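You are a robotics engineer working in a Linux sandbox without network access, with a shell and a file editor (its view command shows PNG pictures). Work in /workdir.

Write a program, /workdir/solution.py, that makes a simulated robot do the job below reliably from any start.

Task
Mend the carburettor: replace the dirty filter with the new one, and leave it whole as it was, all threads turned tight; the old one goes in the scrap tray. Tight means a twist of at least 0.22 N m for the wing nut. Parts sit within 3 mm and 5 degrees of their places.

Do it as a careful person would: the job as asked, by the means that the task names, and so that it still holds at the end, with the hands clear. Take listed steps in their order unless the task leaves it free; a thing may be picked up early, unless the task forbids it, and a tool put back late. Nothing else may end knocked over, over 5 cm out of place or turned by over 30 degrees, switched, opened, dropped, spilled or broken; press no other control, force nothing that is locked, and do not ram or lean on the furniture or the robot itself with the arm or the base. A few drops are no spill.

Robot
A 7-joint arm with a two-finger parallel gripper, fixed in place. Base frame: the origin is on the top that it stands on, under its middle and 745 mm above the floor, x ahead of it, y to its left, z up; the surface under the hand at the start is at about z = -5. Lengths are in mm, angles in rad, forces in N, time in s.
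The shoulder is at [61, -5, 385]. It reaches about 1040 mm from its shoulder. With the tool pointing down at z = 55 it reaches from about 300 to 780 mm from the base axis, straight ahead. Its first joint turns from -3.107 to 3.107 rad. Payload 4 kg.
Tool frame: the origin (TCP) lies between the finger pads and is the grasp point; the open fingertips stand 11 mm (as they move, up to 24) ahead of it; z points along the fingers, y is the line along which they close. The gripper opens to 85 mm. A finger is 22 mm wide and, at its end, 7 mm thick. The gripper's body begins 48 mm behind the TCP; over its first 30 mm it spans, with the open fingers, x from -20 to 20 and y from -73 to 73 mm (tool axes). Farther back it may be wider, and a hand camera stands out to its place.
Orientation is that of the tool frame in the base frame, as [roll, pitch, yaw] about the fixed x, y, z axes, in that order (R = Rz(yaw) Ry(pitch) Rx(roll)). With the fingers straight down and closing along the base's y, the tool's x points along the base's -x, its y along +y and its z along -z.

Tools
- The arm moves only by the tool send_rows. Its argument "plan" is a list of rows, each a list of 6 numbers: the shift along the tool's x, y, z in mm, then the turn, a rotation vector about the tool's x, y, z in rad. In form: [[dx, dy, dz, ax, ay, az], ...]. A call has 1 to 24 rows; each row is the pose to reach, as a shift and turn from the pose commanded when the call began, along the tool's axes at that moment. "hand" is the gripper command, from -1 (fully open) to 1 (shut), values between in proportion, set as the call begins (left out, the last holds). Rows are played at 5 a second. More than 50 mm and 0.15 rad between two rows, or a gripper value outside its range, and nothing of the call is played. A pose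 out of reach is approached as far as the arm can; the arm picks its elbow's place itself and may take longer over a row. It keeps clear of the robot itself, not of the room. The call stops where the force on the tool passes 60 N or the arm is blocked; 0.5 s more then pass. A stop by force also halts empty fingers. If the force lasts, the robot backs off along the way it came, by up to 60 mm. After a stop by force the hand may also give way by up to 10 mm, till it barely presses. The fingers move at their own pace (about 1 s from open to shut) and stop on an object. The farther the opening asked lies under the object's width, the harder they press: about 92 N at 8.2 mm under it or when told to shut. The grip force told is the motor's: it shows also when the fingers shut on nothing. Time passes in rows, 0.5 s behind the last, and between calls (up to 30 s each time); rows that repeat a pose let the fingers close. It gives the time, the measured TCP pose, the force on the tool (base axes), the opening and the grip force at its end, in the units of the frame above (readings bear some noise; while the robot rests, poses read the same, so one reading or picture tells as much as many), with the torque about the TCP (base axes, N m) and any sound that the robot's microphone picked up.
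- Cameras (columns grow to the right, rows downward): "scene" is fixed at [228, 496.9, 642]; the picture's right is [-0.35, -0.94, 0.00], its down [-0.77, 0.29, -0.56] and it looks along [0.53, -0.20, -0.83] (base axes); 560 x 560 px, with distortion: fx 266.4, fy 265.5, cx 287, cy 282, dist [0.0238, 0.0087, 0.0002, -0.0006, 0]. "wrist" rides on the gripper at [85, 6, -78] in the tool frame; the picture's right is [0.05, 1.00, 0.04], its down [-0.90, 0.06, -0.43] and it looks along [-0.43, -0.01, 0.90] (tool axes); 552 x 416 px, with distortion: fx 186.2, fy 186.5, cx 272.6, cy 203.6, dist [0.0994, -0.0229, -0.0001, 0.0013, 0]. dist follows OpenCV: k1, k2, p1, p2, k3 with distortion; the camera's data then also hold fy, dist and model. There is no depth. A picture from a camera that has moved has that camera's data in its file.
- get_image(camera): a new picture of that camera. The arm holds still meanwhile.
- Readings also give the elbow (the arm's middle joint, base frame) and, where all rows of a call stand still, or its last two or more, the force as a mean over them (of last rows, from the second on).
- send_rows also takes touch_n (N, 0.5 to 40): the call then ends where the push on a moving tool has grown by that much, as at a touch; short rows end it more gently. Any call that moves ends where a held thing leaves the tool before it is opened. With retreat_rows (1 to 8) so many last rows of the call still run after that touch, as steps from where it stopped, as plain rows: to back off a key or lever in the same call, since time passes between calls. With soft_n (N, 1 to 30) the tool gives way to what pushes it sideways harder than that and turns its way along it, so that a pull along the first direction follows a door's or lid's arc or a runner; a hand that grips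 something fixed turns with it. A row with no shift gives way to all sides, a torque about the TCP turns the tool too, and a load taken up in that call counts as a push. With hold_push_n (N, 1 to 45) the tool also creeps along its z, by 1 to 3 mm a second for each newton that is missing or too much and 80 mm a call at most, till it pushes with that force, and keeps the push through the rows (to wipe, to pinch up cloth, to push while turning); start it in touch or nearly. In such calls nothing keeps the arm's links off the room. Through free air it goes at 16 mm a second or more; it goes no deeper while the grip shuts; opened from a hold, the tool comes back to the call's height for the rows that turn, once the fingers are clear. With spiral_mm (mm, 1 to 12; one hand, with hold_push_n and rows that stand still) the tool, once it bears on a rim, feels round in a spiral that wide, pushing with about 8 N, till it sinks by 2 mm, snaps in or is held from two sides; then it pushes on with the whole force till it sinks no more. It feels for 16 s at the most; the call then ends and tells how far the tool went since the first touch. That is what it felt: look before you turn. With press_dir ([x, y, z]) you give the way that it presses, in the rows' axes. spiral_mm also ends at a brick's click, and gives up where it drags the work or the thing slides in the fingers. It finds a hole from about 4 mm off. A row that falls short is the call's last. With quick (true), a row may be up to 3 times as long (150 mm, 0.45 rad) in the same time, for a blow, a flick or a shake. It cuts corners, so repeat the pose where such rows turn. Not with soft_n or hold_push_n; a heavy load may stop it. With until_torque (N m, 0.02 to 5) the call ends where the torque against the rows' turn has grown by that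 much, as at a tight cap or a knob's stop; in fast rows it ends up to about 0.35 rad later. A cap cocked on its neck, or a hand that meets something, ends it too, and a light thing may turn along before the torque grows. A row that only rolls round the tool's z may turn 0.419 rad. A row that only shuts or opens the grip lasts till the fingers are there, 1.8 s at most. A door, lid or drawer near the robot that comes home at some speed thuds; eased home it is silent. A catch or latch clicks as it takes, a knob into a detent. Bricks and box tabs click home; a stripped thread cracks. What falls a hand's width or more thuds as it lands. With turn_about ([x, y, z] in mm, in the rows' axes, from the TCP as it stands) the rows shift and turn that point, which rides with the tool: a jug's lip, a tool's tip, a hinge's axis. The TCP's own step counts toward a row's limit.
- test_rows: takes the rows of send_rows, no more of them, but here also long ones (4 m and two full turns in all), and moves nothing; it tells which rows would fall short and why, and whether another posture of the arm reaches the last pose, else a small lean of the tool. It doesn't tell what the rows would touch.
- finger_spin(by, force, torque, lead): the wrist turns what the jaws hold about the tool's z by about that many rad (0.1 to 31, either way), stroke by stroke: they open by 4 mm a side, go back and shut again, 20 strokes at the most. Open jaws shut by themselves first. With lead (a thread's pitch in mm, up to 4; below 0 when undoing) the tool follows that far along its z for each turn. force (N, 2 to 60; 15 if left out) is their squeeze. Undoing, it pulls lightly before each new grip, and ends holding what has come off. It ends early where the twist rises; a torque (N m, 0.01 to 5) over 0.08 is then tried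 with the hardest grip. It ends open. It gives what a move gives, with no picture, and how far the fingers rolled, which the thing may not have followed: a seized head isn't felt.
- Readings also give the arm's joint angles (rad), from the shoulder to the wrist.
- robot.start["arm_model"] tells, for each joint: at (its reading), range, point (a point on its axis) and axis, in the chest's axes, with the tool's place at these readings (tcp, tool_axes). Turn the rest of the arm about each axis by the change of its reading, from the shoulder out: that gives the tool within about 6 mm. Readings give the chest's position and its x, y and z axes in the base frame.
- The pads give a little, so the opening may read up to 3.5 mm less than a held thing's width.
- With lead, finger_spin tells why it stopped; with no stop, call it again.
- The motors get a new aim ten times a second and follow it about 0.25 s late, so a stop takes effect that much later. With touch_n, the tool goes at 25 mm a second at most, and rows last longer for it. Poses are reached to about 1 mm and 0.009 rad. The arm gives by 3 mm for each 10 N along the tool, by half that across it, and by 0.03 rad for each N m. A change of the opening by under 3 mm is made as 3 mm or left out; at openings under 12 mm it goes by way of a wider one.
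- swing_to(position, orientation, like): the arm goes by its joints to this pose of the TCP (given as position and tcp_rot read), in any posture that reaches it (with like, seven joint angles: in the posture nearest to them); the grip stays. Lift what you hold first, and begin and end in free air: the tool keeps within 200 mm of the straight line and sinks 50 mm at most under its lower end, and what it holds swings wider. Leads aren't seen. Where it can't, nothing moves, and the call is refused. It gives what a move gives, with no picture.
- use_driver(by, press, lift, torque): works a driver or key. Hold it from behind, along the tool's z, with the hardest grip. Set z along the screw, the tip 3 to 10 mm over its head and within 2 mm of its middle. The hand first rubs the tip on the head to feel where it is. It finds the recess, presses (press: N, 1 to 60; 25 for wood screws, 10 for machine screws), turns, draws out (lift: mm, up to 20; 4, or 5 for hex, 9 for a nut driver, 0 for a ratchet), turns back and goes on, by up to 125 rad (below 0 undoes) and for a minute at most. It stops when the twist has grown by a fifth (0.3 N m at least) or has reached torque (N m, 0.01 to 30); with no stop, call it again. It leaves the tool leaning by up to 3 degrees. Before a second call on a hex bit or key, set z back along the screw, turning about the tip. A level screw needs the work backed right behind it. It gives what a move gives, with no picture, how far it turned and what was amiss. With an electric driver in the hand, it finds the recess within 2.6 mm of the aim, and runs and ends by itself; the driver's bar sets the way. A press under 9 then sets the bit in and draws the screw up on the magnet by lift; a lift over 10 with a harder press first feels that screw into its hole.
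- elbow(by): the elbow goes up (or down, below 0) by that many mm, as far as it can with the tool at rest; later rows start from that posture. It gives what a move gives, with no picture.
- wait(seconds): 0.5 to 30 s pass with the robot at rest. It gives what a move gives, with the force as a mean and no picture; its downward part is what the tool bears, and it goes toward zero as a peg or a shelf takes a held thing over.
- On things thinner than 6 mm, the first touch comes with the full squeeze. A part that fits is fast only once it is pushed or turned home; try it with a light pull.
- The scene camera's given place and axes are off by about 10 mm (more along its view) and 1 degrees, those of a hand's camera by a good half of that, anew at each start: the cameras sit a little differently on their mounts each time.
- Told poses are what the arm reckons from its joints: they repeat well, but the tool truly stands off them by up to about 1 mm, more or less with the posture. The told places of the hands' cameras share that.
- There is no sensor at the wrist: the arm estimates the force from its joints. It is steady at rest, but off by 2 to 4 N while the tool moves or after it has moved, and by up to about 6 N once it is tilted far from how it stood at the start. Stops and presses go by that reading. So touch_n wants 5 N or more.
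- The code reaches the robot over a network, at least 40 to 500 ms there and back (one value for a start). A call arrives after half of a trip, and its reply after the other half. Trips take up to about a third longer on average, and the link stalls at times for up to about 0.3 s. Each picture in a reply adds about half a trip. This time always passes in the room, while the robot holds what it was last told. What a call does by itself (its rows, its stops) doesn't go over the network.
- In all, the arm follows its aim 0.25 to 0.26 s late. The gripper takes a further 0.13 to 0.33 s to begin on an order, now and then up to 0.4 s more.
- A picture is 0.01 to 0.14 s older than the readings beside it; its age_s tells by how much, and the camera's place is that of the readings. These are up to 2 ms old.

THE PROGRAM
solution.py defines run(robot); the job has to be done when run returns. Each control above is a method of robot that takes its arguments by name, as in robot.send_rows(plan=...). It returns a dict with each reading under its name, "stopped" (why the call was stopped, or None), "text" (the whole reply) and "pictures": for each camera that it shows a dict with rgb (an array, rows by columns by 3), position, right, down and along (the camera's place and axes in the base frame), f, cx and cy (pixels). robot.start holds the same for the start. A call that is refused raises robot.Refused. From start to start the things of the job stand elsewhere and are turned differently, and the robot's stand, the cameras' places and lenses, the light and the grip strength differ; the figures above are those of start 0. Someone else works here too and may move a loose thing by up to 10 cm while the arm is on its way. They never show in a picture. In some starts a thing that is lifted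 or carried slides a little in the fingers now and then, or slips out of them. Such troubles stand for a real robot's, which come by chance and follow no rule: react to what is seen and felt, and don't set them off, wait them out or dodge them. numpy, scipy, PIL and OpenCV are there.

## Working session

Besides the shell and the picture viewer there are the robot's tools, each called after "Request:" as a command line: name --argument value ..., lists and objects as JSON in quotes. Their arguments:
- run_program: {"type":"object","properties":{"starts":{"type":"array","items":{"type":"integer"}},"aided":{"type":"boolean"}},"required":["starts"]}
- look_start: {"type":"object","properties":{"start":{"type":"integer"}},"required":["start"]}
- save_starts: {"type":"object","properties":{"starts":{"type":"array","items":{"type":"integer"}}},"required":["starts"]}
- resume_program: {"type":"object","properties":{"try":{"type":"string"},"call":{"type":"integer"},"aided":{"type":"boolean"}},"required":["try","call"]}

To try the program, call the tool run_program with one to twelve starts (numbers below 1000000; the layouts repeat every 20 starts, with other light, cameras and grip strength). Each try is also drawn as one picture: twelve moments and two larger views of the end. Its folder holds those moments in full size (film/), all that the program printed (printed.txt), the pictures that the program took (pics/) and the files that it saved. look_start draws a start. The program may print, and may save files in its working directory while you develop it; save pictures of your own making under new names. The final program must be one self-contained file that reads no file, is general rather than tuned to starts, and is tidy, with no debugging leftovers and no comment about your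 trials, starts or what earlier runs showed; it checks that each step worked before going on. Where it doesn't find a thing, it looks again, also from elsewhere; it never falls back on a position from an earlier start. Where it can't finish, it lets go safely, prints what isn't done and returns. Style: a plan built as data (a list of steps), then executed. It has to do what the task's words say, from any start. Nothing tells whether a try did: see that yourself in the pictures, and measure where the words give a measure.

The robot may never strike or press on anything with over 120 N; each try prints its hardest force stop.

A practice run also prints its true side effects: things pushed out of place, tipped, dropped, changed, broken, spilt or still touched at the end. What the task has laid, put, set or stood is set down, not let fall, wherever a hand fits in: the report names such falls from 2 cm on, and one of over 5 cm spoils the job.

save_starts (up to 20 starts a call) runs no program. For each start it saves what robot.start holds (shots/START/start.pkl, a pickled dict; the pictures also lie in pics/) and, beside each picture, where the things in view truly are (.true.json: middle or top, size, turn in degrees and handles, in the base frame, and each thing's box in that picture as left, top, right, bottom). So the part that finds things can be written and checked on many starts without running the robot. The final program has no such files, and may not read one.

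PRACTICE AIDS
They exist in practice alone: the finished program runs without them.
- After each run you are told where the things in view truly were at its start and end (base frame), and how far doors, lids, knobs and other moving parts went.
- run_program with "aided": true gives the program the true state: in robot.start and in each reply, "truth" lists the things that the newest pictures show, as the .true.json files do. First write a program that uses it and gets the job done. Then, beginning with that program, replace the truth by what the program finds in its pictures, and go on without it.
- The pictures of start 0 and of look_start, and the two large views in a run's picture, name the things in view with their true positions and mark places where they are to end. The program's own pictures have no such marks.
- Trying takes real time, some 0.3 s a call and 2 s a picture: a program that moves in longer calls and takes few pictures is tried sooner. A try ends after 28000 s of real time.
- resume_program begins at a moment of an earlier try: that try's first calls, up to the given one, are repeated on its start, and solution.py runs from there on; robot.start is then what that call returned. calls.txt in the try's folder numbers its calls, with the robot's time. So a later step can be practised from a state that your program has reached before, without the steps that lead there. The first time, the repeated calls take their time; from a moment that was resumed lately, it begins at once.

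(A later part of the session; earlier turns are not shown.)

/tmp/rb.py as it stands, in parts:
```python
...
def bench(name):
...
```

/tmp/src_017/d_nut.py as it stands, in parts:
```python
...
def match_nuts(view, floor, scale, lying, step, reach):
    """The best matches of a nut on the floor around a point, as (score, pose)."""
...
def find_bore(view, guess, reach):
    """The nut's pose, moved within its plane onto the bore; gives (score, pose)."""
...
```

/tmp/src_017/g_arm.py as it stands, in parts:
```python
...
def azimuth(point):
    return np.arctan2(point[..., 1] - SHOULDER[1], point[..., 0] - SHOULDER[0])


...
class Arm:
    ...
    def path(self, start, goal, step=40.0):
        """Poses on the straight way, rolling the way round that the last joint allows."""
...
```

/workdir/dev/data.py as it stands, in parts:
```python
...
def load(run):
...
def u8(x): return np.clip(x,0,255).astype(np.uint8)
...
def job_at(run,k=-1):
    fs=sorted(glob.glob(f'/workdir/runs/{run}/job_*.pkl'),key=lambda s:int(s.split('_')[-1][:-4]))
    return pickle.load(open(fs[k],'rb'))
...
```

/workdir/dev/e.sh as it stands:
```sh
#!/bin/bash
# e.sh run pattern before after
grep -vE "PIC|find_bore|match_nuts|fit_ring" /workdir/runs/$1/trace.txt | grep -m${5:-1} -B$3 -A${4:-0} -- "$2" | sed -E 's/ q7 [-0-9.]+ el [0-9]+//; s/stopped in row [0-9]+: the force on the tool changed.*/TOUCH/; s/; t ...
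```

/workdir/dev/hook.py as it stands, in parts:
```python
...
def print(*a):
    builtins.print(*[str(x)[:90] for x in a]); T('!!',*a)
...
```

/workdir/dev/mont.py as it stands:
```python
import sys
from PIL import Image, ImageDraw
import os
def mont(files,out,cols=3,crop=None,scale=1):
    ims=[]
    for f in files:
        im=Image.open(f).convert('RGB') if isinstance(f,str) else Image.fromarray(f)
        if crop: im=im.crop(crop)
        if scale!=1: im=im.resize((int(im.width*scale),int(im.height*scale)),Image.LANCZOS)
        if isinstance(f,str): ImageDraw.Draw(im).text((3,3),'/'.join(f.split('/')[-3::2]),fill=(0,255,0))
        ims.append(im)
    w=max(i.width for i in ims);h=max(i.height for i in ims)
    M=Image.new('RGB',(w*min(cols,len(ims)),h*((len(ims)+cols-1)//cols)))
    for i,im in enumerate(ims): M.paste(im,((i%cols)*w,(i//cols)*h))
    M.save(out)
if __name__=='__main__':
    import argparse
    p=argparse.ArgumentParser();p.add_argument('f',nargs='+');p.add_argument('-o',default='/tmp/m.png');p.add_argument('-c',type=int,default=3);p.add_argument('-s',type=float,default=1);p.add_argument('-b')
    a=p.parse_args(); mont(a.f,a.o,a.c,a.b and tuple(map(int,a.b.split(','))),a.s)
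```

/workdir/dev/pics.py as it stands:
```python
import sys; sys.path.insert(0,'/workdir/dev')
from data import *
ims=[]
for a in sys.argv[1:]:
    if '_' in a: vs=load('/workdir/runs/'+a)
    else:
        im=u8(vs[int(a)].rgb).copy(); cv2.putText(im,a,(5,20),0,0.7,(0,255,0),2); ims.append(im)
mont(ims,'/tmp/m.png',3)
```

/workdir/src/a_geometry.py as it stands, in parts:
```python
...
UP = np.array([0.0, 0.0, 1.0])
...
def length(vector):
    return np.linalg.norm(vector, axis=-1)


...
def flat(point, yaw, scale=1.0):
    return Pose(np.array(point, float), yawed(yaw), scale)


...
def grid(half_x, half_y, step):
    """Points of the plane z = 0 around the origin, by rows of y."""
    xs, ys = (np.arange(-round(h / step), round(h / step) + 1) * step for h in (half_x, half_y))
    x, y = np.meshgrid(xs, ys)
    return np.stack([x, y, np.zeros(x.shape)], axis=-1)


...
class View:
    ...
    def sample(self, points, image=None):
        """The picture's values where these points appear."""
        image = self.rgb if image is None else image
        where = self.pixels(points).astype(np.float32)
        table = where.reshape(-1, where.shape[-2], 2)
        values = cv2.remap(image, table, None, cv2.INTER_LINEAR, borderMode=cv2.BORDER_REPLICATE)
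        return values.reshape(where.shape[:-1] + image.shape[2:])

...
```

```bash
cd /workdir && cat > /tmp/q.py <<'E'
import sys; sys.path.insert(0,'/workdir/dev')
from data import *
vs=load('/workdir/runs/018_start17')
for i,v in enumerate(vs[:30]):
    print(i,v.tag[-30:],v.tool.p,'%.0f'%np.degrees(v.tool.yaw),np.array(v.st['joint angles']),np.array(v.st['elbow']))
for v in vs:
    if 'out of reach' in v.st['text']: print(v.st['text']); break
import pickle
for s in range(20):
    st=pickle.load(open(f'/workdir/shots/{s}/start.pkl','rb')); print(s,st['position'],st['joint angles'])
print(st['arm_model'])
E
python3 /tmp/q.py
```

```text
0 attempt/find_carburettor/look [558.5 206.8 350.3] 23 [ 0.32  0.46 -0.11  1.47  0.06  1.02 -0.04] [237.9  54.1 762. ]
1 ure_carburettor/sight_lid/look [ 583.8 -190.6  254.7] -104 [-0.11  0.74  0.45  1.32 -0.33  1.15 -1.23] [343.1 -36.1 694.1]
2 ure_carburettor/sight_lid/look [ 503.9 -225.3  255.3] 56 [-0.63  0.61 -0.26  1.55  0.18  1.    1.31] [ 249.2 -146.   731.1]
3 ure_carburettor/sight_lid/look [ 526.3 -174.   224.9] -24 [-0.29  0.63  0.11  1.59 -0.08  0.93  0.01] [295.9 -76.9 724.9]
4 ure_carburettor/sight_lid/look [ 550.7 -206.   181.2] -52 [-0.26  0.76  0.24  1.51 -0.21  0.89 -0.33] [339.9 -80.  689. ]
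5 ure_carburettor/sight_lid/look [ 582.4 -204.6  186.5] -137 [-0.04  0.87  0.62  1.4  -0.53  1.05 -1.63] [382.1 -19.8 655. ]
6 ure_carburettor/sight_lid/look [ 464.  -164.4  191.6] -23 [-0.32  0.58  0.09  1.85 -0.08  0.72  0.06] [275.9 -78.  737.8]
7 ure_carburettor/sight_lid/look [ 506.6 -124.6  181.4] 6 [-0.3   0.64 -0.04  1.76  0.04  0.74  0.34] [298.1 -79.  722.1]
8 ure_carburettor/sight_lid/look [ 508.5 -230.7  186.7] 92 [-0.75  0.76 -0.46  1.59  0.4   0.89  1.75] [ 265.  -201.1  693.1]
9 survey_bench/look_at/look [476.2  54.1 304.5] 6 [ 0.02  0.23 -0.13  2.    0.07  0.67 -0.09] [154.   -3.  795.1]
10 survey_bench/look_at/look [ 554.6 -171.6  304. ] -20 [-0.3   0.44  0.05  1.68 -0.03  0.78  0.01] [227.9 -58.  765.9]
11 survey_bench/look_at/look [ 518.7 -407.7  304.3] -42 [-0.63  0.63  0.17  1.34 -0.13  0.94  0.08] [ 257.  -152.1  724. ]
12 survey_bench/look_at/look [ 313.8 -409.5  304.7] -59 [-0.81  0.35  0.27  1.82 -0.14  0.74  0.11] [ 156.9 -111.   778.9]
13 survey_bench/look_at/look [ 286.  -169.3  304. ] -39 [-0.54 -0.09  0.09  2.35  0.03  0.63 -0.07] [ 25.1  15.1 803.9]
14 survey_bench/look_at/look [303.3  92.4 305.3] -71 [-1.49 -0.96 -1.14  2.16 -0.7   1.34 -0.63] [ 23.8 347.1 621.1]
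15 close_up/look_at/look [ 470.1 -111.7  176.6] -17 [-2.82 -0.81 -2.13  1.88 -0.85  0.96  0.8 ] [348. 112. 670.]
16 close_up/look_at/look [ 482.9 -215.5  176.2] -28 [-3.05 -0.91 -2.1   1.7  -0.88  1.08  0.75] [393.   44.  638.9]
17 close_up/look_at/look [ 468.9 -111.7  176.5] -17 [-2.81 -0.82 -2.11  1.88 -0.87  0.96  0.81] [349.1 117.1 667.9]
18 bring_over/sense_load/look [ 536.3 -143.2  184.4] 73 [-2.8  -1.15 -1.74  1.61 -1.15  1.4   2.47] [419.1 141.9 553.2]
19 bring_over/sense_load/look [ 496.9 -268.   179. ] 22 [-3.06 -1.37 -1.47  1.56 -1.37  1.67  1.89] [471.   44.8 462.9]
20 close_up/look_at/look [ 432.5 -213.1  175.1] -31 [-2.92 -1.35 -1.44  1.86 -1.32  1.63  1.11] [459. 101. 471.]
21 close_up/look_at/look [ 460.8 -104.5  179.2] -17 [-2.64 -1.35 -1.41  1.91 -1.31  1.64  1.15] [415.8 208.  470.1]
22 <genexpr>/look_at/look [ 459.  -233.   204.4] -32 [-2.88 -1.3  -1.38  1.99 -1.48  1.54  1.2 ] [450. 117. 490.]
23 close_up/look_at/look [ 342.5 -168.5  271.4] -162 [-2.8  -1.14 -1.2   2.06 -1.01  1.66 -0.99] [419.  137.1 557. ]
24 close_up/look_at/look [ 445.1 -242.8  175.4] -34 [-3.02 -1.1  -1.75  1.77 -1.14  1.32  0.96] [434.2  59.1 568.7]
25 close_up/look_at/look [ 472.3 -132.4  179.6] -19 [-2.73 -1.07 -1.75  1.84 -1.11  1.28  0.98] [396.  159.  583.1]
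26 close_up/look_at/look [485.9 -91.5 180.1] -14 [-2.65 -1.04 -1.78  1.83 -1.09  1.26  0.97] [376.9 183.9 592.1]
27 <genexpr>/look_at/look [ 489.9 -120.2  205.1] -17 [-2.62 -0.94 -1.73  2.04 -1.28  1.07  1.16] [350.  183.1 629.1]
28 close_up/look_at/look [ 456.8 -199.2  175.8] -28 [-2.91 -1.06 -1.79  1.81 -1.1   1.27  0.96] [417.8  97.2 583.7]
29 close_up/look_at/look [ 454.2 -112.   175.6] -17 [-2.68 -1.02 -1.78  1.93 -1.1   1.21  1.02] [379.  172.  599.9]
time: 197.1
position: [496.9, -268.0, 179.0]
tcp_rot: [3.14, -0.003, 0.387]
ft_force: [-1.0, -0.2, 0.3]
moment: [-0.18, -0.12, 0.15]
width: 13.6
grip_force: 50.9
joint angles: [-3.06, -1.368, -1.471, 1.559, -1.372, 1.669, 1.885]
elbow: [471.0, 44.8, 462.9]
out of reach, approached as far as the arm can: row 8 (row 8: joint 1 at its end (1 is at the shoulder); short by 18.0 mm and 0.122 rad)
joints allow a turn about the tool's z of: [4.887, -1.222]
chest position: [0.1, 0.2, 384.7]
chest axes: [[1.0, 0.0, 0.0], [0.0, 1.0, 0.0], [0.0, 0.0, 1.0]]
0 [486.2, 242.2, 372.6] [0.241, 0.501, -0.45, 1.356, 0.216, 1.333, 2.447]
1 [523.2, -147.1, 307.8] [0.183, 0.588, 0.805, 1.538, -0.443, 1.204, -2.445]
2 [536.3, -34.4, 325.2] [0.452, 0.56, 0.85, 1.538, -0.436, 1.243, -2.677]
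3 [498.4, -216.3, 337.1] [-0.108, 0.513, 0.564, 1.466, -0.281, 1.241, -2.44]
4 [226.8, -400.2, 328.8] [-1.133, 0.367, 0.065, 1.662, -0.024, 1.114, -1.936]
5 [300.5, -384.5, 406.3] [-0.953, 0.351, 0.093, 1.424, -0.031, 1.367, -2.098]
6 [44.6, -457.3, 397.3] [-1.562, 0.367, 0.065, 1.431, -0.023, 1.346, -1.513]
7 [459.7, 1.4, 394.1] [-0.836, 0.834, -1.71, 1.597, 0.827, 1.656, 2.292]
8 [537.5, 78.7, 337.5] [-0.38, 0.653, -0.955, 1.443, 0.538, 1.319, 2.531]
9 [542.1, -41.9, 339.5] [0.408, 0.548, 0.808, 1.487, -0.403, 1.278, -2.697]
10 [459.9, 11.1, 370.0] [2.231, -0.74, 1.534, 1.71, 0.742, 1.492, 2.361]
11 [489.7, 234.6, 415.7] [0.367, 0.449, -0.216, 1.258, 0.094, 1.443, 2.569]
12 [415.8, -238.1, 411.3] [-0.276, 0.298, 0.436, 1.506, -0.129, 1.363, -2.421]
13 [478.3, 20.3, 359.4] [-0.759, 0.771, -1.497, 1.618, 0.771, 1.485, 2.349]
14 [517.9, 165.2, 353.8] [-0.136, 0.597, -0.829, 1.405, 0.442, 1.33, 2.431]
15 [338.7, -357.3, 380.8] [-0.841, 0.365, 0.101, 1.487, -0.038, 1.29, -2.196]
16 [442.0, 301.9, 317.0] [0.531, 0.508, -0.213, 1.492, 0.112, 1.152, 2.379]
17 [434.0, 155.2, 310.3] [-0.169, 0.445, -0.789, 1.766, 0.353, 1.079, 2.402]
18 [343.2, -306.0, 390.7] [-0.726, 0.276, 0.134, 1.585, -0.038, 1.283, -2.276]
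19 [446.4, -310.0, 309.8] [-0.518, 0.524, 0.255, 1.485, -0.138, 1.15, -2.344]
{'at': [-0.51836, 0.52325, 0.25464, 1.48528, -0.1384, 1.15017, -2.3445], 'range': [[-3.05433, 3.05433], [-2.19911, 2.19911], [-3.05433, 3.05433], [0.03491, 2.53073], [-3.05433, 3.05433], [-2.04204, 2.04204], [-3.05433, 3.05433]], 'point': [[60.0, 0.0, -128.3], [57.3, -4.7, 0.0], [145.5, -62.3, 182.3], [241.1, -109.7, 363.7], [378.4, -241.1, 277.9], [446.1, -310.2, 234.7], [446.3, -310.1, 67.2]], 'axis': [[0.0, 0.0, 1.0], [0.4954, 0.8687, 0.0], [-0.4341, 0.2476, -0.8662], [0.669, 0.7325, -0.1259], [-0.6382, 0.653, 0.4079], [0.7152, 0.699, 0.0001], [-0.0004, 0.0003, 1.0]], 'slides': [False, False, False, False, False, False, False], 'tcp': [446.4, -310.1, -74.8], 'tool_axes': [[-1.0, -0.0003, -0.0004], [-0.0003, 1.0, -0.0003], [0.0004, -0.0003, -1.0]]}
```

```bash
cd /workdir && cat > /tmp/q.py <<'E'
import sys; sys.path.insert(0,'/workdir/dev')
from data import *
for r in sorted(glob.glob('/workdir/runs/01[78]_*'),key=lambda s:int(s.split('start')[-1])):
    vs=load(r)
    q=np.array([v.st['joint angles'] for v in vs]); az=np.array([azimuth(v.tool.p) for v in vs]); el=np.array([v.st['elbow'][2] for v in vs])
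    print(r[-11:],'q1-az',(q[:,0]-az).min().round(2),(q[:,0]-az).max().round(2),'q2',q[:,1].min(),q[:,1].max(),'q3',q[:,2].min(),q[:,2].max(),'q4',q[:,3].min(),q[:,3].max(),'q5',q[:,4].min(),q[:,4].max(),'el',el.min())
E
python3 /tmp/q.py
```

```text
/017_start0 q1-az -0.77 0.29 q2 -0.047 1.314 q3 -1.265 0.627 q4 0.789 2.321 q5 -0.55 1.157 el 495.9
/017_start1 q1-az -0.66 0.28 q2 -0.086 1.454 q3 -1.15 0.606 q4 0.414 2.325 q5 -0.536 1.417 el 436.1
/017_start2 q1-az -0.58 0.18 q2 -0.091 1.484 q3 -1.203 0.433 q4 0.497 2.307 q5 -0.394 1.244 el 426.0
/017_start3 q1-az -0.67 0.21 q2 0.009 1.445 q3 -1.255 0.454 q4 0.384 2.267 q5 -0.407 1.236 el 438.9
/017_start4 q1-az -0.94 0.01 q2 -0.017 1.529 q3 -1.285 0.031 q4 0.379 2.246 q5 -0.037 1.333 el 407.0
/017_start5 q1-az -0.92 0.06 q2 -0.087 1.494 q3 -1.243 0.075 q4 0.391 2.262 q5 -0.066 1.243 el 420.9
/017_start6 q1-az -1.16 0.41 q2 0.101 1.501 q3 -1.497 0.394 q4 0.424 2.15 q5 -0.204 1.054 el 417.0
/017_start7 q1-az -1.06 0.2 q2 -0.122 1.487 q3 -1.306 0.211 q4 0.74 2.325 q5 -0.429 1.21 el 425.0
/017_start8 q1-az -0.57 0.21 q2 -0.003 1.468 q3 -0.991 0.431 q4 0.405 2.236 q5 -0.38 1.148 el 432.1
/017_start9 q1-az -0.48 0.3 q2 -0.101 1.374 q3 -1.004 0.599 q4 0.67 2.32 q5 -0.541 1.014 el 470.0
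018_start10 q1-az -0.8 0.23 q2 0.044 1.45 q3 -1.754 0.546 q4 0.497 2.176 q5 -0.487 1.388 el 441.2
018_start11 q1-az -0.64 0.55 q2 -0.077 1.475 q3 -1.169 0.997 q4 0.431 2.314 q5 -0.833 1.288 el 428.9
018_start12 q1-az -0.83 0.25 q2 -0.072 1.429 q3 -1.855 0.311 q4 0.469 2.321 q5 -0.286 1.354 el 446.0
018_start13 q1-az -0.82 0.02 q2 -0.091 1.468 q3 -1.62 0.058 q4 0.367 2.318 q5 -0.133 1.302 el 431.1
018_start14 q1-az -0.78 0.31 q2 -0.134 1.545 q3 -1.787 0.569 q4 0.639 2.335 q5 -0.503 1.463 el 402.0
018_start15 q1-az -0.72 0.03 q2 -0.094 1.52 q3 -1.644 0.082 q4 0.449 2.307 q5 -0.072 1.288 el 411.0
018_start16 q1-az -0.7 0.31 q2 -0.002 1.497 q3 -1.658 0.735 q4 0.468 2.229 q5 -0.674 1.356 el 421.0
018_start17 q1-az -2.77 0.33 q2 -1.599 0.866 q3 -2.128 0.621 q4 0.923 2.351 q5 -1.607 0.4 el 367.0
018_start18 q1-az -0.83 0.1 q2 -0.091 1.478 q3 -1.721 0.112 q4 0.574 2.292 q5 -0.096 1.3 el 429.1
018_start19 q1-az -0.75 0.37 q2 -0.103 1.473 q3 -1.049 0.499 q4 0.499 2.339 q5 -0.559 0.948 el 429.0
```

```bash
cd /workdir && cp -r src /tmp/src_018 && grep -nE "PIC|measure (left|right)|match_nuts (True|False) 0.5|find_bore|!!|=====" runs/018_start12/trace.txt | sed -n 17,75p | cut -c1-170
```

```text
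42:   c38 PIC 13 survey_bench/look_at/look
44:   c40 PIC 14 survey_bench/look_at/look
53:===== find the wing nuts call 40
57:   c44 PIC 15 close_up/look_at/look
58:      match_nuts False 0.5 0.58 [592.2 -52.4 120.4] y93.2 t0.0
59:      match_nuts True 0.5 0.30 [581.6 -58.5 116.8] y48.1 t90.0
60:      find_bore 0.40
61: * measure left wing nut [592.4 -52.1 120.4] y93.2 t0.0 d [-0.3 -0.2  0. ] TRUE [593.0, -52.0, 119.0] y94.0 t0 z[110.0, 128.0]
63:   c46 PIC 16 close_up/look_at/look
64:      match_nuts False 0.5 0.56 [ 600.8 -168.9  120.4] y93.2 t0.0
65:      match_nuts True 0.5 0.25 [ 598.7 -158.2  116.8] y93.2 t90.0
66:      find_bore 0.31
67: * measure right wing nut [ 601.5 -169.1  120.4] y93.2 t0.0 d [ 0.3 -0.2  0. ] TRUE [601.0, -169.0, 119.0] y94.0 t0 z[110.0, 128.0]
69:===== take off the left wing nut call 46
71:   c48 PIC 17 close_up/look_at/look
72:      match_nuts False 0.5 0.58 [591.9 -52.1 120.4] y93.2 t0.0
73:      match_nuts True 0.5 0.30 [581.8 -58.7 116.8] y48.1 t90.0
74:      find_bore 0.39
75: * measure left wing nut [592.7 -52.1 120.4] y93.2 t0.0 d [0.3 0.  0. ] TRUE [593.0, -52.0, 119.0] y94.0 t0 z[110.0, 128.0]
135:   c108 PIC 18 bring_over/sense_load/look
138:   c110 PIC 19 bring_over/sense_load/look
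143:   c114 PIC 20 bring_over/sense_load/look
152:   c121 PIC 21 close_up/look_at/look
153:      match_nuts False 0.5 0.64 [ 534.5 -393.    -0. ] y141.4 t0.0
154:      match_nuts True 0.5 0.23 [ 532.5 -399.6   -3.6] y150.4 t90.0
155:      find_bore 0.53
156: * measure left wing nut [ 534.3 -392.9   -0. ] y141.4 t0.0 d [-0.2 -0.3  0. ] TRUE [534.0, -393.0, -1.0] y141.0 t0 z[-10.0, 8.0]
157:===== take off the right wing nut call 121
161:   c125 PIC 22 close_up/look_at/look
162:      match_nuts False 0.5 0.57 [ 600.5 -168.6  120.4] y93.2 t0.0
163:      match_nuts True 0.5 0.25 [ 598.  -157.9  116.8] y93.2 t90.0
164:      find_bore 0.32
165: * measure right wing nut [ 601.3 -168.8  120.4] y93.2 t0.0 d [-0.2  0.3  0. ] TRUE [601.0, -169.0, 119.0] y94.0 t0 z[110.0, 128.0]
225:   c185 PIC 23 bring_over/sense_load/look
229:   c188 PIC 24 bring_over/sense_load/look
234:   c192 PIC 25 bring_over/sense_load/look
244:   c200 PIC 26 close_up/look_at/look
245:      match_nuts False 0.5 0.57 [ 512. -273.   -0.] y141.4 t0.0
246:      match_nuts True 0.5 0.24 [ 517.6 -269.9   -3.6] y-47.2 t90.0
247:      find_bore 0.43
248: * measure right wing nut None d None TRUE [512.0, -273.0, -1.0] y141.0 t0 z[-10.0, 8.0]
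252:   c204 PIC 27 close_up/look_at/look
253:      match_nuts False 0.5 0.24 [ 601.5 -170.1  126.8] y24.1 t0.0
254:      match_nuts True 0.5 0.30 [ 589.9 -172.1  123.3] y27.1 t90.0
255:      find_bore 0.11
256: * measure right wing nut None d None TRUE [512.0, -273.0, -1.0] y141.0 t0 z[-10.0, 8.0]
259:   c207 PIC 28 <genexpr>/look_at/look
266:   c210 PIC 29 close_up/look_at/look
267:      match_nuts False 0.5 0.21 [ 594.5 -185.8   -0. ] y3.0 t0.0
268:      match_nuts True 0.5 0.12 [ 584.9 -167.    -3.6] y-65.2 t90.0
269:      find_bore 0.17
270: * measure right wing nut None d None TRUE [512.0, -273.0, -1.0] y141.0 t0 z[-10.0, 8.0]
274:   c214 PIC 30 <genexpr>/look_at/look
280:   c216 PIC 31 close_up/look_at/look
281:      match_nuts False 0.5 0.32 [685.4  12.5   3.7] y9.0 t0.0
282:      match_nuts True 0.5 0.29 [694.5  25.7   0.2] y-116.3 t90.0
283:      find_bore 0.09
284: * measure right wing nut None d None TRUE [512.0, -273.0, -1.0] y141.0 t0 z[-10.0, 8.0]
287:   c219 PIC 32 <genexpr>/look_at/look
```

```bash
cd /workdir && dev/e.sh 018_start19 "!!" 8 3 1; grep -nE "measure (left|right)|!!|=====|pick_up" runs/018_start19/trace.txt | grep -v "   c" | cut -c1-170 | head -70
```

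```text
 c97 unscrew/thread_holds/feel t 203.8 [ 594.5 -176.6 149.2] y72.7 t0.8 F [-0.2, 0.2, -1.2] Mz -0.22 w 12.5 g 50.7
 c98 bring_over/rise_for/move t 206.4 [ 594.3 -176.8 170.8] y72.7 t0.8 F [-0.9, -0.4, 0.3] Mz -0.03 w 12.5 g 50.7
 * track left wing nut [ 594.6 -176.7 154.1] y72.7 t0.2 d [0. 0. 0.] TRUE [594, -177, 153] y-127.0 t1 z[144, 162]
 c100 bring_over/travel/move t 209.9 [ 525.7 -399.3 171.5] y-15.3 t1.0 F [0.3, -0.2, -0.3] Mz 0.0 w 12.5 g 50.8
 c101 bring_over/travel/move t 211.0 [ 525.1 -398.4 170.1] y-15.7 t1.0 F [-0.1, -0.3, -0.2] Mz 0.13 w 12.5 g 50.7
 * track left wing nut [ 525.3 -398.8 153.4] y-15.7 t0.2 d [0. 0. 0.] TRUE [525, -399, 152] y145.0 t1 z[143, 161]
 c103 put_down/bring_over/move t 212.3 [ 525.1 -398.4 170.2] y-15.7 t1.0 F [-0.2, -0.3, -0.2] Mz 0.12 w 12.5 g 50.9
 c104 put_down/bring_over/move t 213.4 [ 525.4 -398.3 154.6] y-15.7 t1.0 F [-0.8, 0.6, -0.3] Mz 0.13 w 0.0 g 37.7 heard: thud stopped in row 4: the held thing left the tool
!! take off the left wing nut: stopped in row 4: the held thing left the tool
 c105 attempt/let_go/set_opening t 214.8 [ 525.4 -398.2 154.7] y-15.7 t1.0 F [-0.8, 0.7, -0.2] Mz 0.07 w 14.1 g 0.0
 c106 attempt/attempt/let_go t 217.7 [ 525.6 -398.6 200.7] y-15.7 t1.0 F [-0.6, 1.5, 0.4] Mz -0.23 w 14.1 g 0.0
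 c107 look_at/travel/move t 220.4 [ 502.3 -310.8 144.5] y-80.7 t0.2 F [-0.6, 0.1, -0.6] Mz 0.07 w 14.1 g 0.0

1:===== find the carburettor call 0
5:===== measure the carburettor call 3
31:===== survey the bench call 27
60:===== find the wing nuts call 42
68: * measure left wing nut [ 595.4 -175.9  118.6] y96.3 t0.0 d [-0.2  0.3  0. ] TRUE [595.0, -176.0, 117.0] y96.0 t0 z[109.0, 126.0]
74: * measure right wing nut [ 608.4 -288.7  118.6] y96.3 t0.0 d [-0.5  0.3  0. ] TRUE [608.0, -289.0, 117.0] y96.0 t0 z[109.0, 126.0]
76:===== take off the left wing nut call 48
82: * measure left wing nut [ 595.4 -175.6  118.6] y96.3 t0.0 d [0.  0.2 0. ] TRUE [595.0, -176.0, 117.0] y96.0 t0 z[109.0, 126.0]
139:!! take off the left wing nut: stopped in row 4: the held thing left the tool; the commanded pose is now the measured one
148: * measure left wing nut None d None 
156: * measure left wing nut None d None TRUE [638.0, -475.0, 1.0] y-33.0 t180 z[-8.0, 9.0]
170: * measure left wing nut None d None TRUE [638.0, -475.0, 1.0] y-33.0 t180 z[-8.0, 9.0]
177: * measure left wing nut None d None 
183: * measure left wing nut None d None TRUE [608.0, -289.0, 117.0] y96.0 t0 z[109.0, 126.0]
191: * measure left wing nut None d None TRUE [608.0, -289.0, 117.0] y96.0 t0 z[109.0, 126.0]
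205: * measure left wing nut None d None TRUE [638.0, -475.0, 1.0] y-33.0 t180 z[-8.0, 9.0]
219: * measure left wing nut None d None TRUE [638.0, -475.0, 1.0] y-33.0 t180 z[-8.0, 9.0]
226: * measure left wing nut None d None 
232: * measure left wing nut None d None TRUE [608.0, -289.0, 117.0] y96.0 t0 z[109.0, 126.0]
245: * measure left wing nut None d None TRUE [608.0, -289.0, 117.0] y96.0 t0 z[109.0, 126.0]
252: * measure left wing nut None d None TRUE [638.0, -475.0, 1.0] y-33.0 t180 z[-8.0, 9.0]
266: * measure left wing nut None d None TRUE [638.0, -475.0, 1.0] y-33.0 t180 z[-8.0, 9.0]
272: * measure left wing nut None d None TRUE [638.0, -475.0, 1.0] y-33.0 t180 z[-8.0, 9.0]
278: * measure left wing nut None d None TRUE [638.0, -475.0, 1.0] y-33.0 t180 z[-8.0, 9.0]
284: * measure left wing nut None d None TRUE [638.0, -475.0, 1.0] y-33.0 t180 z[-8.0, 9.0]
297: * measure left wing nut None d None 
303: * measure left wing nut None d None 
311: * measure left wing nut None d None TRUE [638.0, -475.0, 1.0] y-33.0 t180 z[-8.0, 9.0]
325: * measure left wing nut None d None 
326:!! take off the left wing nut: the left wing nut is nowhere to be seen
334: * measure left wing nut None d None TRUE [638.0, -475.0, 1.0] y-33.0 t180 z[-8.0, 9.0]
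341: * measure left wing nut None d None TRUE [638.0, -475.0, 1.0] y-33.0 t180 z[-8.0, 9.0]
354: * measure left wing nut [ 638.1 -473.5    1.9] y147.4 t0.0 d [-3.2  3.3  0. ] TRUE [638.0, -475.0, 1.0] y-33.0 t180 z[-8.0, 9.0]
360: * measure left wing nut [ 638.1 -473.6    1.9] y147.4 t0.0 d [ 0. -0.  0.] TRUE [638.0, -475.0, 1.0] y-33.0 t180 z[-8.0, 9.0]
361:===== take off the right wing nut call 196
368: * measure right wing nut [ 608.1 -288.7  118.6] y96.3 t0.0 d [-0.2  0.   0. ] TRUE [608.0, -289.0, 117.0] y96.0 t0 z[109.0, 126.0]
440: * measure right wing nut [ 525.6 -399.2    1.9] y144.4 t0.0 d [-1.3  0.2  0. ] TRUE [525.0, -399.0, 1.0] y145.0 t0 z[-8.0, 9.0]
441:===== take off the lid call 263
447: * pick_up lid rough False cost 6.0 tool [ 599.  -233.   135.9] y6.7 t8.4
491:===== put the dirty filter in the scrap tray call 294
502: * pick_up dirty filter rough False cost 0.0 tool [ 642.8 -227.7  103.2] y96.6 t0.0
550:===== fit the new filter call 330
557: * pick_up new filter rough False cost 6.0 tool [ 701.6 -370.2   32.3] y-45.5 t8.6
605:===== put the lid back call 362
611: * pick_up lid rough False cost 6.0 tool [ 549.2 -529.3   27.7] y7.0 t8.5
650:===== screw the left wing nut tight call 390
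658: * measure left wing nut None d None TRUE [638.0, -475.0, 1.0] y-33.0 t180 z[-8.0, 9.0]
665: * measure left wing nut None d None TRUE [525.0, -399.0, 1.0] y145.0 t0 z[-8.0, 9.0]
687: * measure left wing nut None d None TRUE [638.0, -475.0, 1.0] y-33.0 t180 z[-8.0, 9.0]
695: * measure left wing nut None d None TRUE [638.0, -475.0, 1.0] y-33.0 t180 z[-8.0, 9.0]
701: * measure left wing nut None d None TRUE [638.0, -475.0, 1.0] y-33.0 t180 z[-8.0, 9.0]
715: * measure left wing nut None d None TRUE [638.0, -475.0, 1.0] y-33.0 t180 z[-8.0, 9.0]
722: * measure left wing nut None d None TRUE [525.0, -399.0, 1.0] y145.0 t0 z[-8.0, 9.0]
728: * measure left wing nut None d None TRUE [525.0, -399.0, 1.0] y145.0 t0 z[-8.0, 9.0]
734: * measure left wing nut None d None TRUE [525.0, -399.0, 1.0] y145.0 t0 z[-8.0, 9.0]
756: * measure left wing nut None d None TRUE [525.0, -399.0, 1.0] y145.0 t0 z[-8.0, 9.0]
763: * measure left wing nut None d None TRUE [525.0, -399.0, 1.0] y145.0 t0 z[-8.0, 9.0]
770: * measure left wing nut None d None TRUE [525.0, -399.0, 1.0] y145.0 t0 z[-8.0, 9.0]
776: * measure left wing nut None d None TRUE [525.0, -399.0, 1.0] y145.0 t0 z[-8.0, 9.0]
790: * measure left wing nut None d None 
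797: * measure left wing nut None d None TRUE [525.0, -399.0, 1.0] y145.0 t0 z[-8.0, 9.0]
803: * measure left wing nut None d None 
818: * measure left wing nut None d None 
819:!! screw the left wing nut tight: the left wing nut is nowhere to be seen
827: * measure left wing nut None d None TRUE [638.0, -475.0, 1.0] y-33.0 t180 z[-8.0, 9.0]
834: * measure left wing nut None d None TRUE [525.0, -399.0, 1.0] y145.0 t0 z[-8.0, 9.0]
855: * measure left wing nut None d None TRUE [638.0, -475.0, 1.0] y-33.0 t180 z[-8.0, 9.0]
862: * measure left wing nut None d None TRUE [638.0, -475.0, 1.0] y-33.0 t180 z[-8.0, 9.0]
876: * measure left wing nut None d None TRUE [638.0, -475.0, 1.0] y-33.0 t180 z[-8.0, 9.0]
883: * measure left wing nut None d None TRUE [525.0, -399.0, 1.0] y145.0 t0 z[-8.0, 9.0]
```

```bash
cd /workdir && cat > dev/nutset.py <<'E'
import sys,re; sys.path.insert(0,'/workdir/dev')
from data import *
out=[]
for r in sorted(glob.glob('/workdir/runs/0*_start*')):
    if int(os.path.basename(r)[:3])<17: continue
    vs=load(r); j=job_at(os.path.basename(r))
    if not j.nuts: continue
    k=None
    for l in open(r+'/trace.txt'):
        m=re.search(r'PIC (\d+)',l)
        if m: k=int(m.group(1))
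        m=re.search(r'match_nuts False 0.5 \S+ \[(.*?)\]',l)
        if m: p=np.array(m.group(1).split(),float)
        if re.search(r'\* measure (left|right) wing',l):
            v=vs[k]; v.rgb=u8(v.rgb)
            ts=[t for t in v.truth if t['name']=='wing nut' and 'centre' in t]
            t=min(ts,key=lambda t:length((np.array(t['centre'])-p)[:2])) if ts else None
            if t and (length((np.array(t['centre'])-p)[:2])>16 or abs(t['centre'][2]-p[2])>16): t=None
            stud=min(length((n.stud-p)*[1,1,.3]) for n in j.nuts)<18
            out.append(dict(run=os.path.basename(r),k=k,v=v,p=p,t=t,stud=stud,scale=j.seat.scale,studs=[n.stud for n in j.nuts],bz=j.scene.bench.z))
pickle.dump(out,open('/tmp/nutset.pkl','wb'))
from collections import Counter
print(Counter((e['stud'],None if e['t'] is None else round(e['t']['tilt']/90)) for e in out))
E
python3 dev/nutset.py; grep -nE "!!|=====|pick_up" runs/018_start19/trace.txt | grep -v "   c" | cut -c1-170 | tail -22
```

```text
Counter({(np.False_, None): 236, (np.True_, 0): 108, (np.False_, 0): 89, (np.True_, None): 22, (np.False_, 2): 8, (np.False_, 1): 4})
361:===== take off the right wing nut call 196
441:===== take off the lid call 263
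447: * pick_up lid rough False cost 6.0 tool [ 599.  -233.   135.9] y6.7 t8.4
491:===== put the dirty filter in the scrap tray call 294
502: * pick_up dirty filter rough False cost 0.0 tool [ 642.8 -227.7  103.2] y96.6 t0.0
550:===== fit the new filter call 330
557: * pick_up new filter rough False cost 6.0 tool [ 701.6 -370.2   32.3] y-45.5 t8.6
605:===== put the lid back call 362
611: * pick_up lid rough False cost 6.0 tool [ 549.2 -529.3   27.7] y7.0 t8.5
650:===== screw the left wing nut tight call 390
819:!! screw the left wing nut tight: the left wing nut is nowhere to be seen
988:!! screw the left wing nut tight: the left wing nut is nowhere to be seen
997: * pick_up left wing nut rough True cost 9.0 tool [ 634.9 -471.3   20. ] y-32.6 t17.2
1038:!! screw the left wing nut tight: the left wing nut bears on something too soon
1084:!! screw the left wing nut tight: stopped in row 6: the held thing left the tool; the commanded pose is now the measured one
1153: * pick_up left wing nut rough True cost 9.0 tool [ 627.9 -466.1   20. ] y27.1 t17.2
1307: * pick_up left wing nut rough False cost 0.0 tool [ 643.8 -424.    18.6] y-143.2 t28.6
1324:!! screw the left wing nut tight: stopped in row 19: the held thing left the tool; the commanded pose is now the measured one
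1524:!! screw the left wing nut tight: the left wing nut is nowhere to be seen
1552:!! screw the left wing nut tight: the hand has no room or reach for the left wing nut
1727:!! screw the left wing nut tight: the left wing nut is nowhere to be seen
1729:!! Not done: screw the left wing nut tight; screw the right wing nut tight; stand clear.
```

```bash
cd /workdir && cat > /tmp/q.py <<'E'
import sys; sys.path.insert(0,'/workdir/dev')
from data import *
D=pickle.load(open('/tmp/nutset.pkl','rb'))
def tile(e):
    v=e['v']; v.rgb=np.float32(v.rgb)
    im=u8(v.sample(flat(e['p'],0).out(grid(24,24,0.3))))[::-1].copy()
    floor=e['p']-UP*10*e['scale']
    (u,st),(s,ly)=(match_nuts(v,floor,e['scale'],w,0.5,14)[0] for w in (False,True)); b,st=find_bore(v,st,3)
    cv2.putText(im,'%s/%d'%(e['run'][9:],e['k']),(2,12),0,0.4,(0,255,0),1)
    cv2.putText(im,'%.2f %.2f %.2f'%(u,s,b),(2,155),0,0.45,(0,255,0),1)
    return im,u,s,b
ims=[]
for e in D:
    if e['t'] and e['t']['tilt']>45: ims.append(tile(e)[0])
for e in D:
    if e['stud'] and not e['t']: ims.append(tile(e)[0])
T=[tile(e) for e in D if e['t'] and e['t']['tilt']<45]
T.sort(key=lambda t:t[1]+t[3]); ims+=[t[0] for t in T[:14]]
mont(ims,'/tmp/m.png',8)
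T=[tile(e) for e in D if not e['t'] and not e['stud']]
T.sort(key=lambda t:-t[1]); print([(round(t[1],2),round(t[3],2)) for t in T[:15]])
T.sort(key=lambda t:-t[3]); print([(round(t[1],2),round(t[3],2)) for t in T[:15]])
T.sort(key=lambda t:-t[2]); print([(round(t[2],2)) for t in T[:15]])
E
python3 /tmp/q.py 2>&1 | sed 's/np.float[0-9]*//g'
```

```text
[((0.55), (0.28)), ((0.54), (0.27)), ((0.54), (0.27)), ((0.53), (0.26)), ((0.53), (0.28)), ((0.51), (0.26)), ((0.51), (0.26)), ((0.46), (0.19)), ((0.44), (0.11)), ((0.44), (0.1)), ((0.44), (0.11)), ((0.43), (0.12)), ((0.43), (0.09)), ((0.43), (0.12)), ((0.43), (0.1))]
[((0.23), (0.4)), ((0.33), (0.36)), ((0.32), (0.34)), ((0.29), (0.32)), ((0.37), (0.32)), ((0.38), (0.29)), ((0.55), (0.28)), ((0.53), (0.28)), ((0.54), (0.27)), ((0.54), (0.27)), ((0.3), (0.26)), ((0.51), (0.26)), ((0.51), (0.26)), ((0.53), (0.26)), ((0.3), (0.25))]
[(0.57), (0.57), (0.57), (0.53), (0.49), (0.45), (0.43), (0.43), (0.42), (0.42), (0.42), (0.42), (0.42), (0.41), (0.4)]
```

View /tmp/m.png

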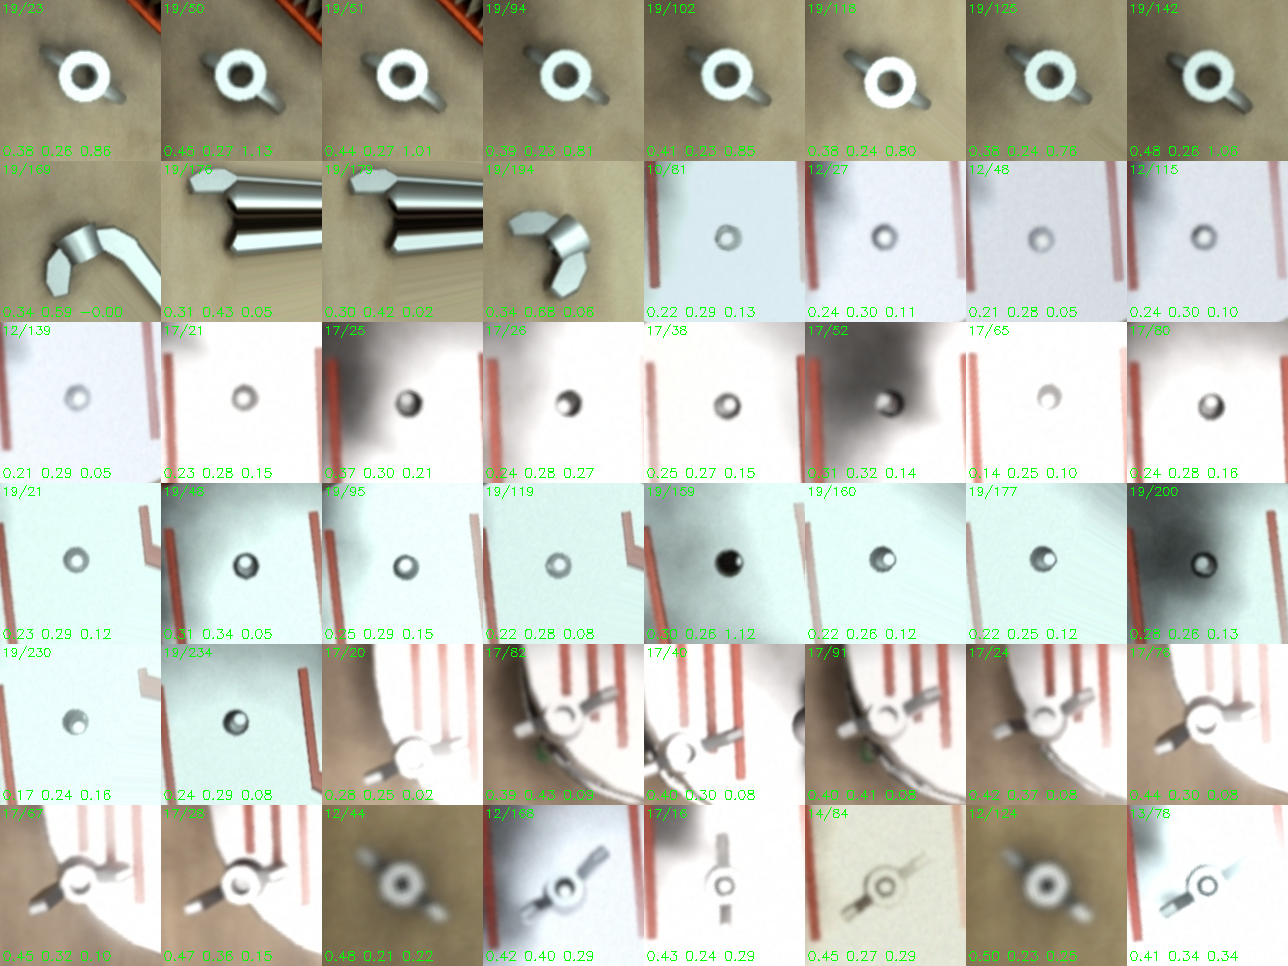

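```bash
cd /workdir && sed -n '997,1727p' runs/018_start19/trace.txt | grep -vE "PIC|find_bore|match_nuts|fit_ring|look_at|travel/rise_for|None d None" | sed -E 's/ q7 [-0-9.]+ el [0-9]+//; s/stopped in row [0-9]+: the force on the tool changed.*/TOUCH/; s/; the commanded.*//; s/  +/ /g; s/\.0([],])/\1/g; s/F \[[^]]*\] Mz [-0-9.]+//' | cut -c1-150 | tail -62; python3 dev/pics.py 018_start19 170 204 206
```

```text
 * track left wing nut [ 620.6 -400.9 14.3] y-83.4 t0.7 d [0. 0. 0.] TRUE [621, -405, 14] y-84.0 t179 z[6, 23]
 c575 put_down/bring_over/move t 1078.9 [ 620.4 -399.5 33.1] y-83.5 t16.5  w 13.1 g 33.5
 c576 put_down/bring_over/move t 1080.0 [ 620.4 -399.9 33.5] y-83.6 t16.9  w 13.1 g 33.6
 * track left wing nut [ 620.6 -401.4 14.7] y-83.5 t0.3 d [0. 0. 0.] TRUE [621, -405, 15] y-84.0 t179 z[6, 23]
 c578 put_down/bring_over/move t 1081.3 [ 620.4 -399.9 33.5] y-83.6 t16.9  w 13.1 g 32.8
 c579 put_down/bring_over/move t 1082.3 [ 620.5 -399.6 33.2] y-83.5 t16.7  w 13.1 g 33.6
 * track left wing nut [ 620.7 -401. 14.4] y-83.5 t0.6 d [0. 0. 0.] TRUE [621, -405, 14] y-84.0 t179 z[6, 23]
 c581 put_down/bring_over/move t 1083.6 [ 620.5 -399.6 33.2] y-83.5 t16.7  w 13.1 g 32.9
 c582 put_down/bring_over/move t 1084.6 [ 620.7 -400.1 33.8] y-83.3 t17.0  w 13.1 g 32.5
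 * track left wing nut [ 620.9 -401.6 15. ] y-83.2 t0.3 d [0. 0. 0.] TRUE [621, -405, 15] y-89.0 t180 z[7, 24]
 * lower left wing nut goal [ 621.8 -399.4 1.9] y-83.3 t0.0 tool z 20.7
 c584 put_down/lower/feel t 1086.1 [ 621.4 -400.2 33.2] y-83.0 t16.6  w 13.1 g 32.7 TOUCH
 c586 attempt/attempt/let_go t 1091.7 [ 620.4 -401.1 200.4] y-83.0 t17.0  w 8.3 g 0.0
 * measure left wing nut [ 592.2 -174.7 125.6] y102.3 t0.0 d [-3.2 1.1 0. ] TRUE [631, -464, -1] y-153.0 t90 z[-12, 10]
 c593 run_down/grip_on_stud/set_opening t 1105.8 [ 535. -131.9 178. ] y-15.5 t0.1  w 44.5 g 0.1
 c594 grip_on_stud/travel/move t 1109.6 [ 595.5 -175.9 177.3] y102.4 t0.3  w 44.5 g 0.1
 c595 run_down/grip_on_stud/move t 1112.2 [ 595.6 -176.3 142.7] y102.3 t0.4  w 44.5 g 0.0
 c596 run_down/stroke/roll t 1115.0 [ 595.1 -175.8 140.1] y69.0 t0.3  w 0.0 g 38.2 stopped in row 6: the held thing left the tool
!! screw the left wing nut tight: stopped in row 6: the held thing left the tool
 c597 attempt/let_go/set_opening t 1116.3 [ 595.2 -175.7 139.9] y69.0 t0.2  w 14.1 g 0.1
 c598 attempt/attempt/let_go t 1119.5 [ 595.6 -176.3 200.5] y69.0 t0.2  w 14.1 g 0.0
 * measure left wing nut [ 631.4 -464.3 -1.6] y27.1 t90.0 d [-2. -6.9 0. ] TRUE [631, -464, -1] y-153.0 t90 z[-12, 10]
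 * pick_up left wing nut rough True cost 9.0 tool [ 627.9 -466.1 20. ] y27.1 t17.2
 c625 transfer/pick_up/set_opening t 1174.6 [ 541.4 -410.8 50.8] y-40.4 t0.2  w 41.6 g 0.2
 c627 pick_up/travel/move t 1178.7 [ 627.5 -465.6 65. ] y27.1 t17.1  w 41.6 g 0.0
 * track left wing nut [ 631.4 -464.3 -1.6] y27.1 t90.0 d [0. 0. 0.] TRUE [631, -464, -1] y-153.0 t90 z[-12, 10]
 c629 choose/transfer/pick_up t 1183.6 [ 627.8 -466.2 19.9] y27.0 t17.1  w 41.6 g 0.1
 * track left wing nut [ 631.4 -464.3 -1.6] y27.1 t90.0 d [0. 0. 0.] TRUE [631, -464, -1] y-153.0 t90 z[-12, 10]
 c631 transfer/pick_up/set_opening t 1185.5 [ 627.8 -466.3 20.2] y27.0 t17.1  w 16.8 g 41.8
 c632 transfer/pick_up/feel t 1187.9 [ 627.7 -466.6 38.5] y27.0 t17.1  w 16.8 g 41.9
 * track left wing nut [ 631.4 -464.7 16.7] y26.9 t89.9 d [0. 0. 0.] TRUE [632, -465, 17] y-151.0 t90 z[6, 28]
 * track left wing nut [ 631.4 -464.7 16.7] y26.9 t89.9 d [0. 0. 0.] TRUE [632, -465, 17] y-151.0 t90 z[6, 28]
 c635 bring_over/travel/move t 1191.4 [ 646.3 -416.7 32. ] y-60.8 t17.3  w 16.8 g 41.4
 * track left wing nut [ 648.4 -420.4 10.3] y-60.8 t89.8 d [0. 0. 0.] TRUE [648, -421, 11] y121.0 t90 z[0, 22]
 c637 put_down/bring_over/move t 1192.6 [ 646.3 -416.7 32.1] y-60.6 t17.3  w 16.8 g 42.1
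 c638 put_down/bring_over/move t 1193.7 [ 646.3 -416.7 32.1] y-60.6 t17.3  w 16.8 g 41.3
 * track left wing nut [ 648.5 -420.4 10.4] y-60.7 t89.8 d [0. 0. 0.] TRUE [648, -421, 11] y121.0 t90 z[0, 22]
 * lower left wing nut goal [ 648.4 -420.5 -1.6] y-60.8 t90.0 tool z 20.2
 c640 put_down/lower/feel t 1196.1 [ 646.7 -417. 20.2] y-60.6 t17.4  w 16.8 g 41.1 TOUCH
 c641 put_down/release/set_opening t 1197.5 [ 646.7 -417. 20.1] y-60.6 t17.4  w 42.4 g 0.0
 c642 put_down/release/move t 1199.4 [ 646.3 -416.9 64.9] y-60.6 t17.4  w 42.4 g 0.1
 * measure left wing nut [ 648.6 -420.5 -1.6] y-53.2 t90.0 d [-3.9 7.9 0. ] TRUE [648, -421, -1] y122.0 t90 z[-12, 10]
 * pick_up left wing nut rough False cost 0.0 tool [ 643.8 -424. 18.6] y-143.2 t28.6
 c695 transfer/pick_up/set_opening t 1295.0 [ 604.2 -354.8 50.5] y-77.6 t0.1  w 43.5 g 0.1
 c697 pick_up/travel/move t 1299.3 [ 643.9 -424.4 64. ] y-143.3 t28.8  w 43.5 g 0.1
 * track left wing nut [ 648.6 -420.5 -1.6] y-53.2 t90.0 d [0. 0. 0.] TRUE [648, -421, -1] y122.0 t90 z[-12, 10]
 c699 stand_up/transfer/pick_up t 1304.2 [ 643.6 -423.6 18.7] y-143.2 t28.8  w 43.5 g 0.0
 * track left wing nut [ 648.6 -420.5 -1.6] y-53.2 t90.0 d [0. 0. 0.] TRUE [648, -421, -1] y122.0 t90 z[-12, 10]
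 c701 transfer/pick_up/set_opening t 1306.6 [ 643.6 -423.6 19.2] y-143.2 t28.8  w 30.7 g 38.8
 c702 transfer/pick_up/feel t 1309.1 [ 644.1 -424.2 36.6] y-143.2 t28.8  w 30.7 g 38.4
 * track left wing nut [ 648.8 -420.8 15.8] y-53.5 t89.8 d [0. 0. 0.] TRUE [648, -421, 16] y122.0 t90 z[5, 27]
 c704 bring_over/rise_for/move t 1311.6 [ 643.5 -423.9 169. ] y-143.2 t28.8  w 30.7 g 38.7
 * track left wing nut [ 648.2 -420.4 148.2] y-53.3 t89.8 d [0. 0. 0.] TRUE [648, -421, 149] y121.0 t90 z[138, 160]
 c706 bring_over/travel/move t 1316.2 [ 468.5 -156.5 160.7] y-105.9 t61.5  w 21.1 g 0.1 heard: thud stopped in row 19: the held thing left the tool
!! screw the left wing nut tight: stopped in row 19: the held thing left the tool
 c707 attempt/attempt/let_go t 1318.7 [ 468.9 -156.3 199.7] y-105.9 t61.3  w 23.2 g 0.0
!! screw the left wing nut tight: the left wing nut is nowhere to be seen
 c786 attempt/attempt/let_go t 1456.3 [470.3 -98. 199.8] y-143.5 t0.3  w 85.1 g 0.1
 * measure left wing nut [ 408.8 -190. -1.6] y120.3 t90.0 d [1. 1. 0.] 
!! screw the left wing nut tight: the hand has no room or reach for the left wing nut
 c797 attempt/attempt/let_go t 1484.7 [ 492.9 -128. 199.8] y-145.8 t0.1  w 85.1 g 0.0
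!! screw the left wing nut tight: the left wing nut is nowhere to be seen
```

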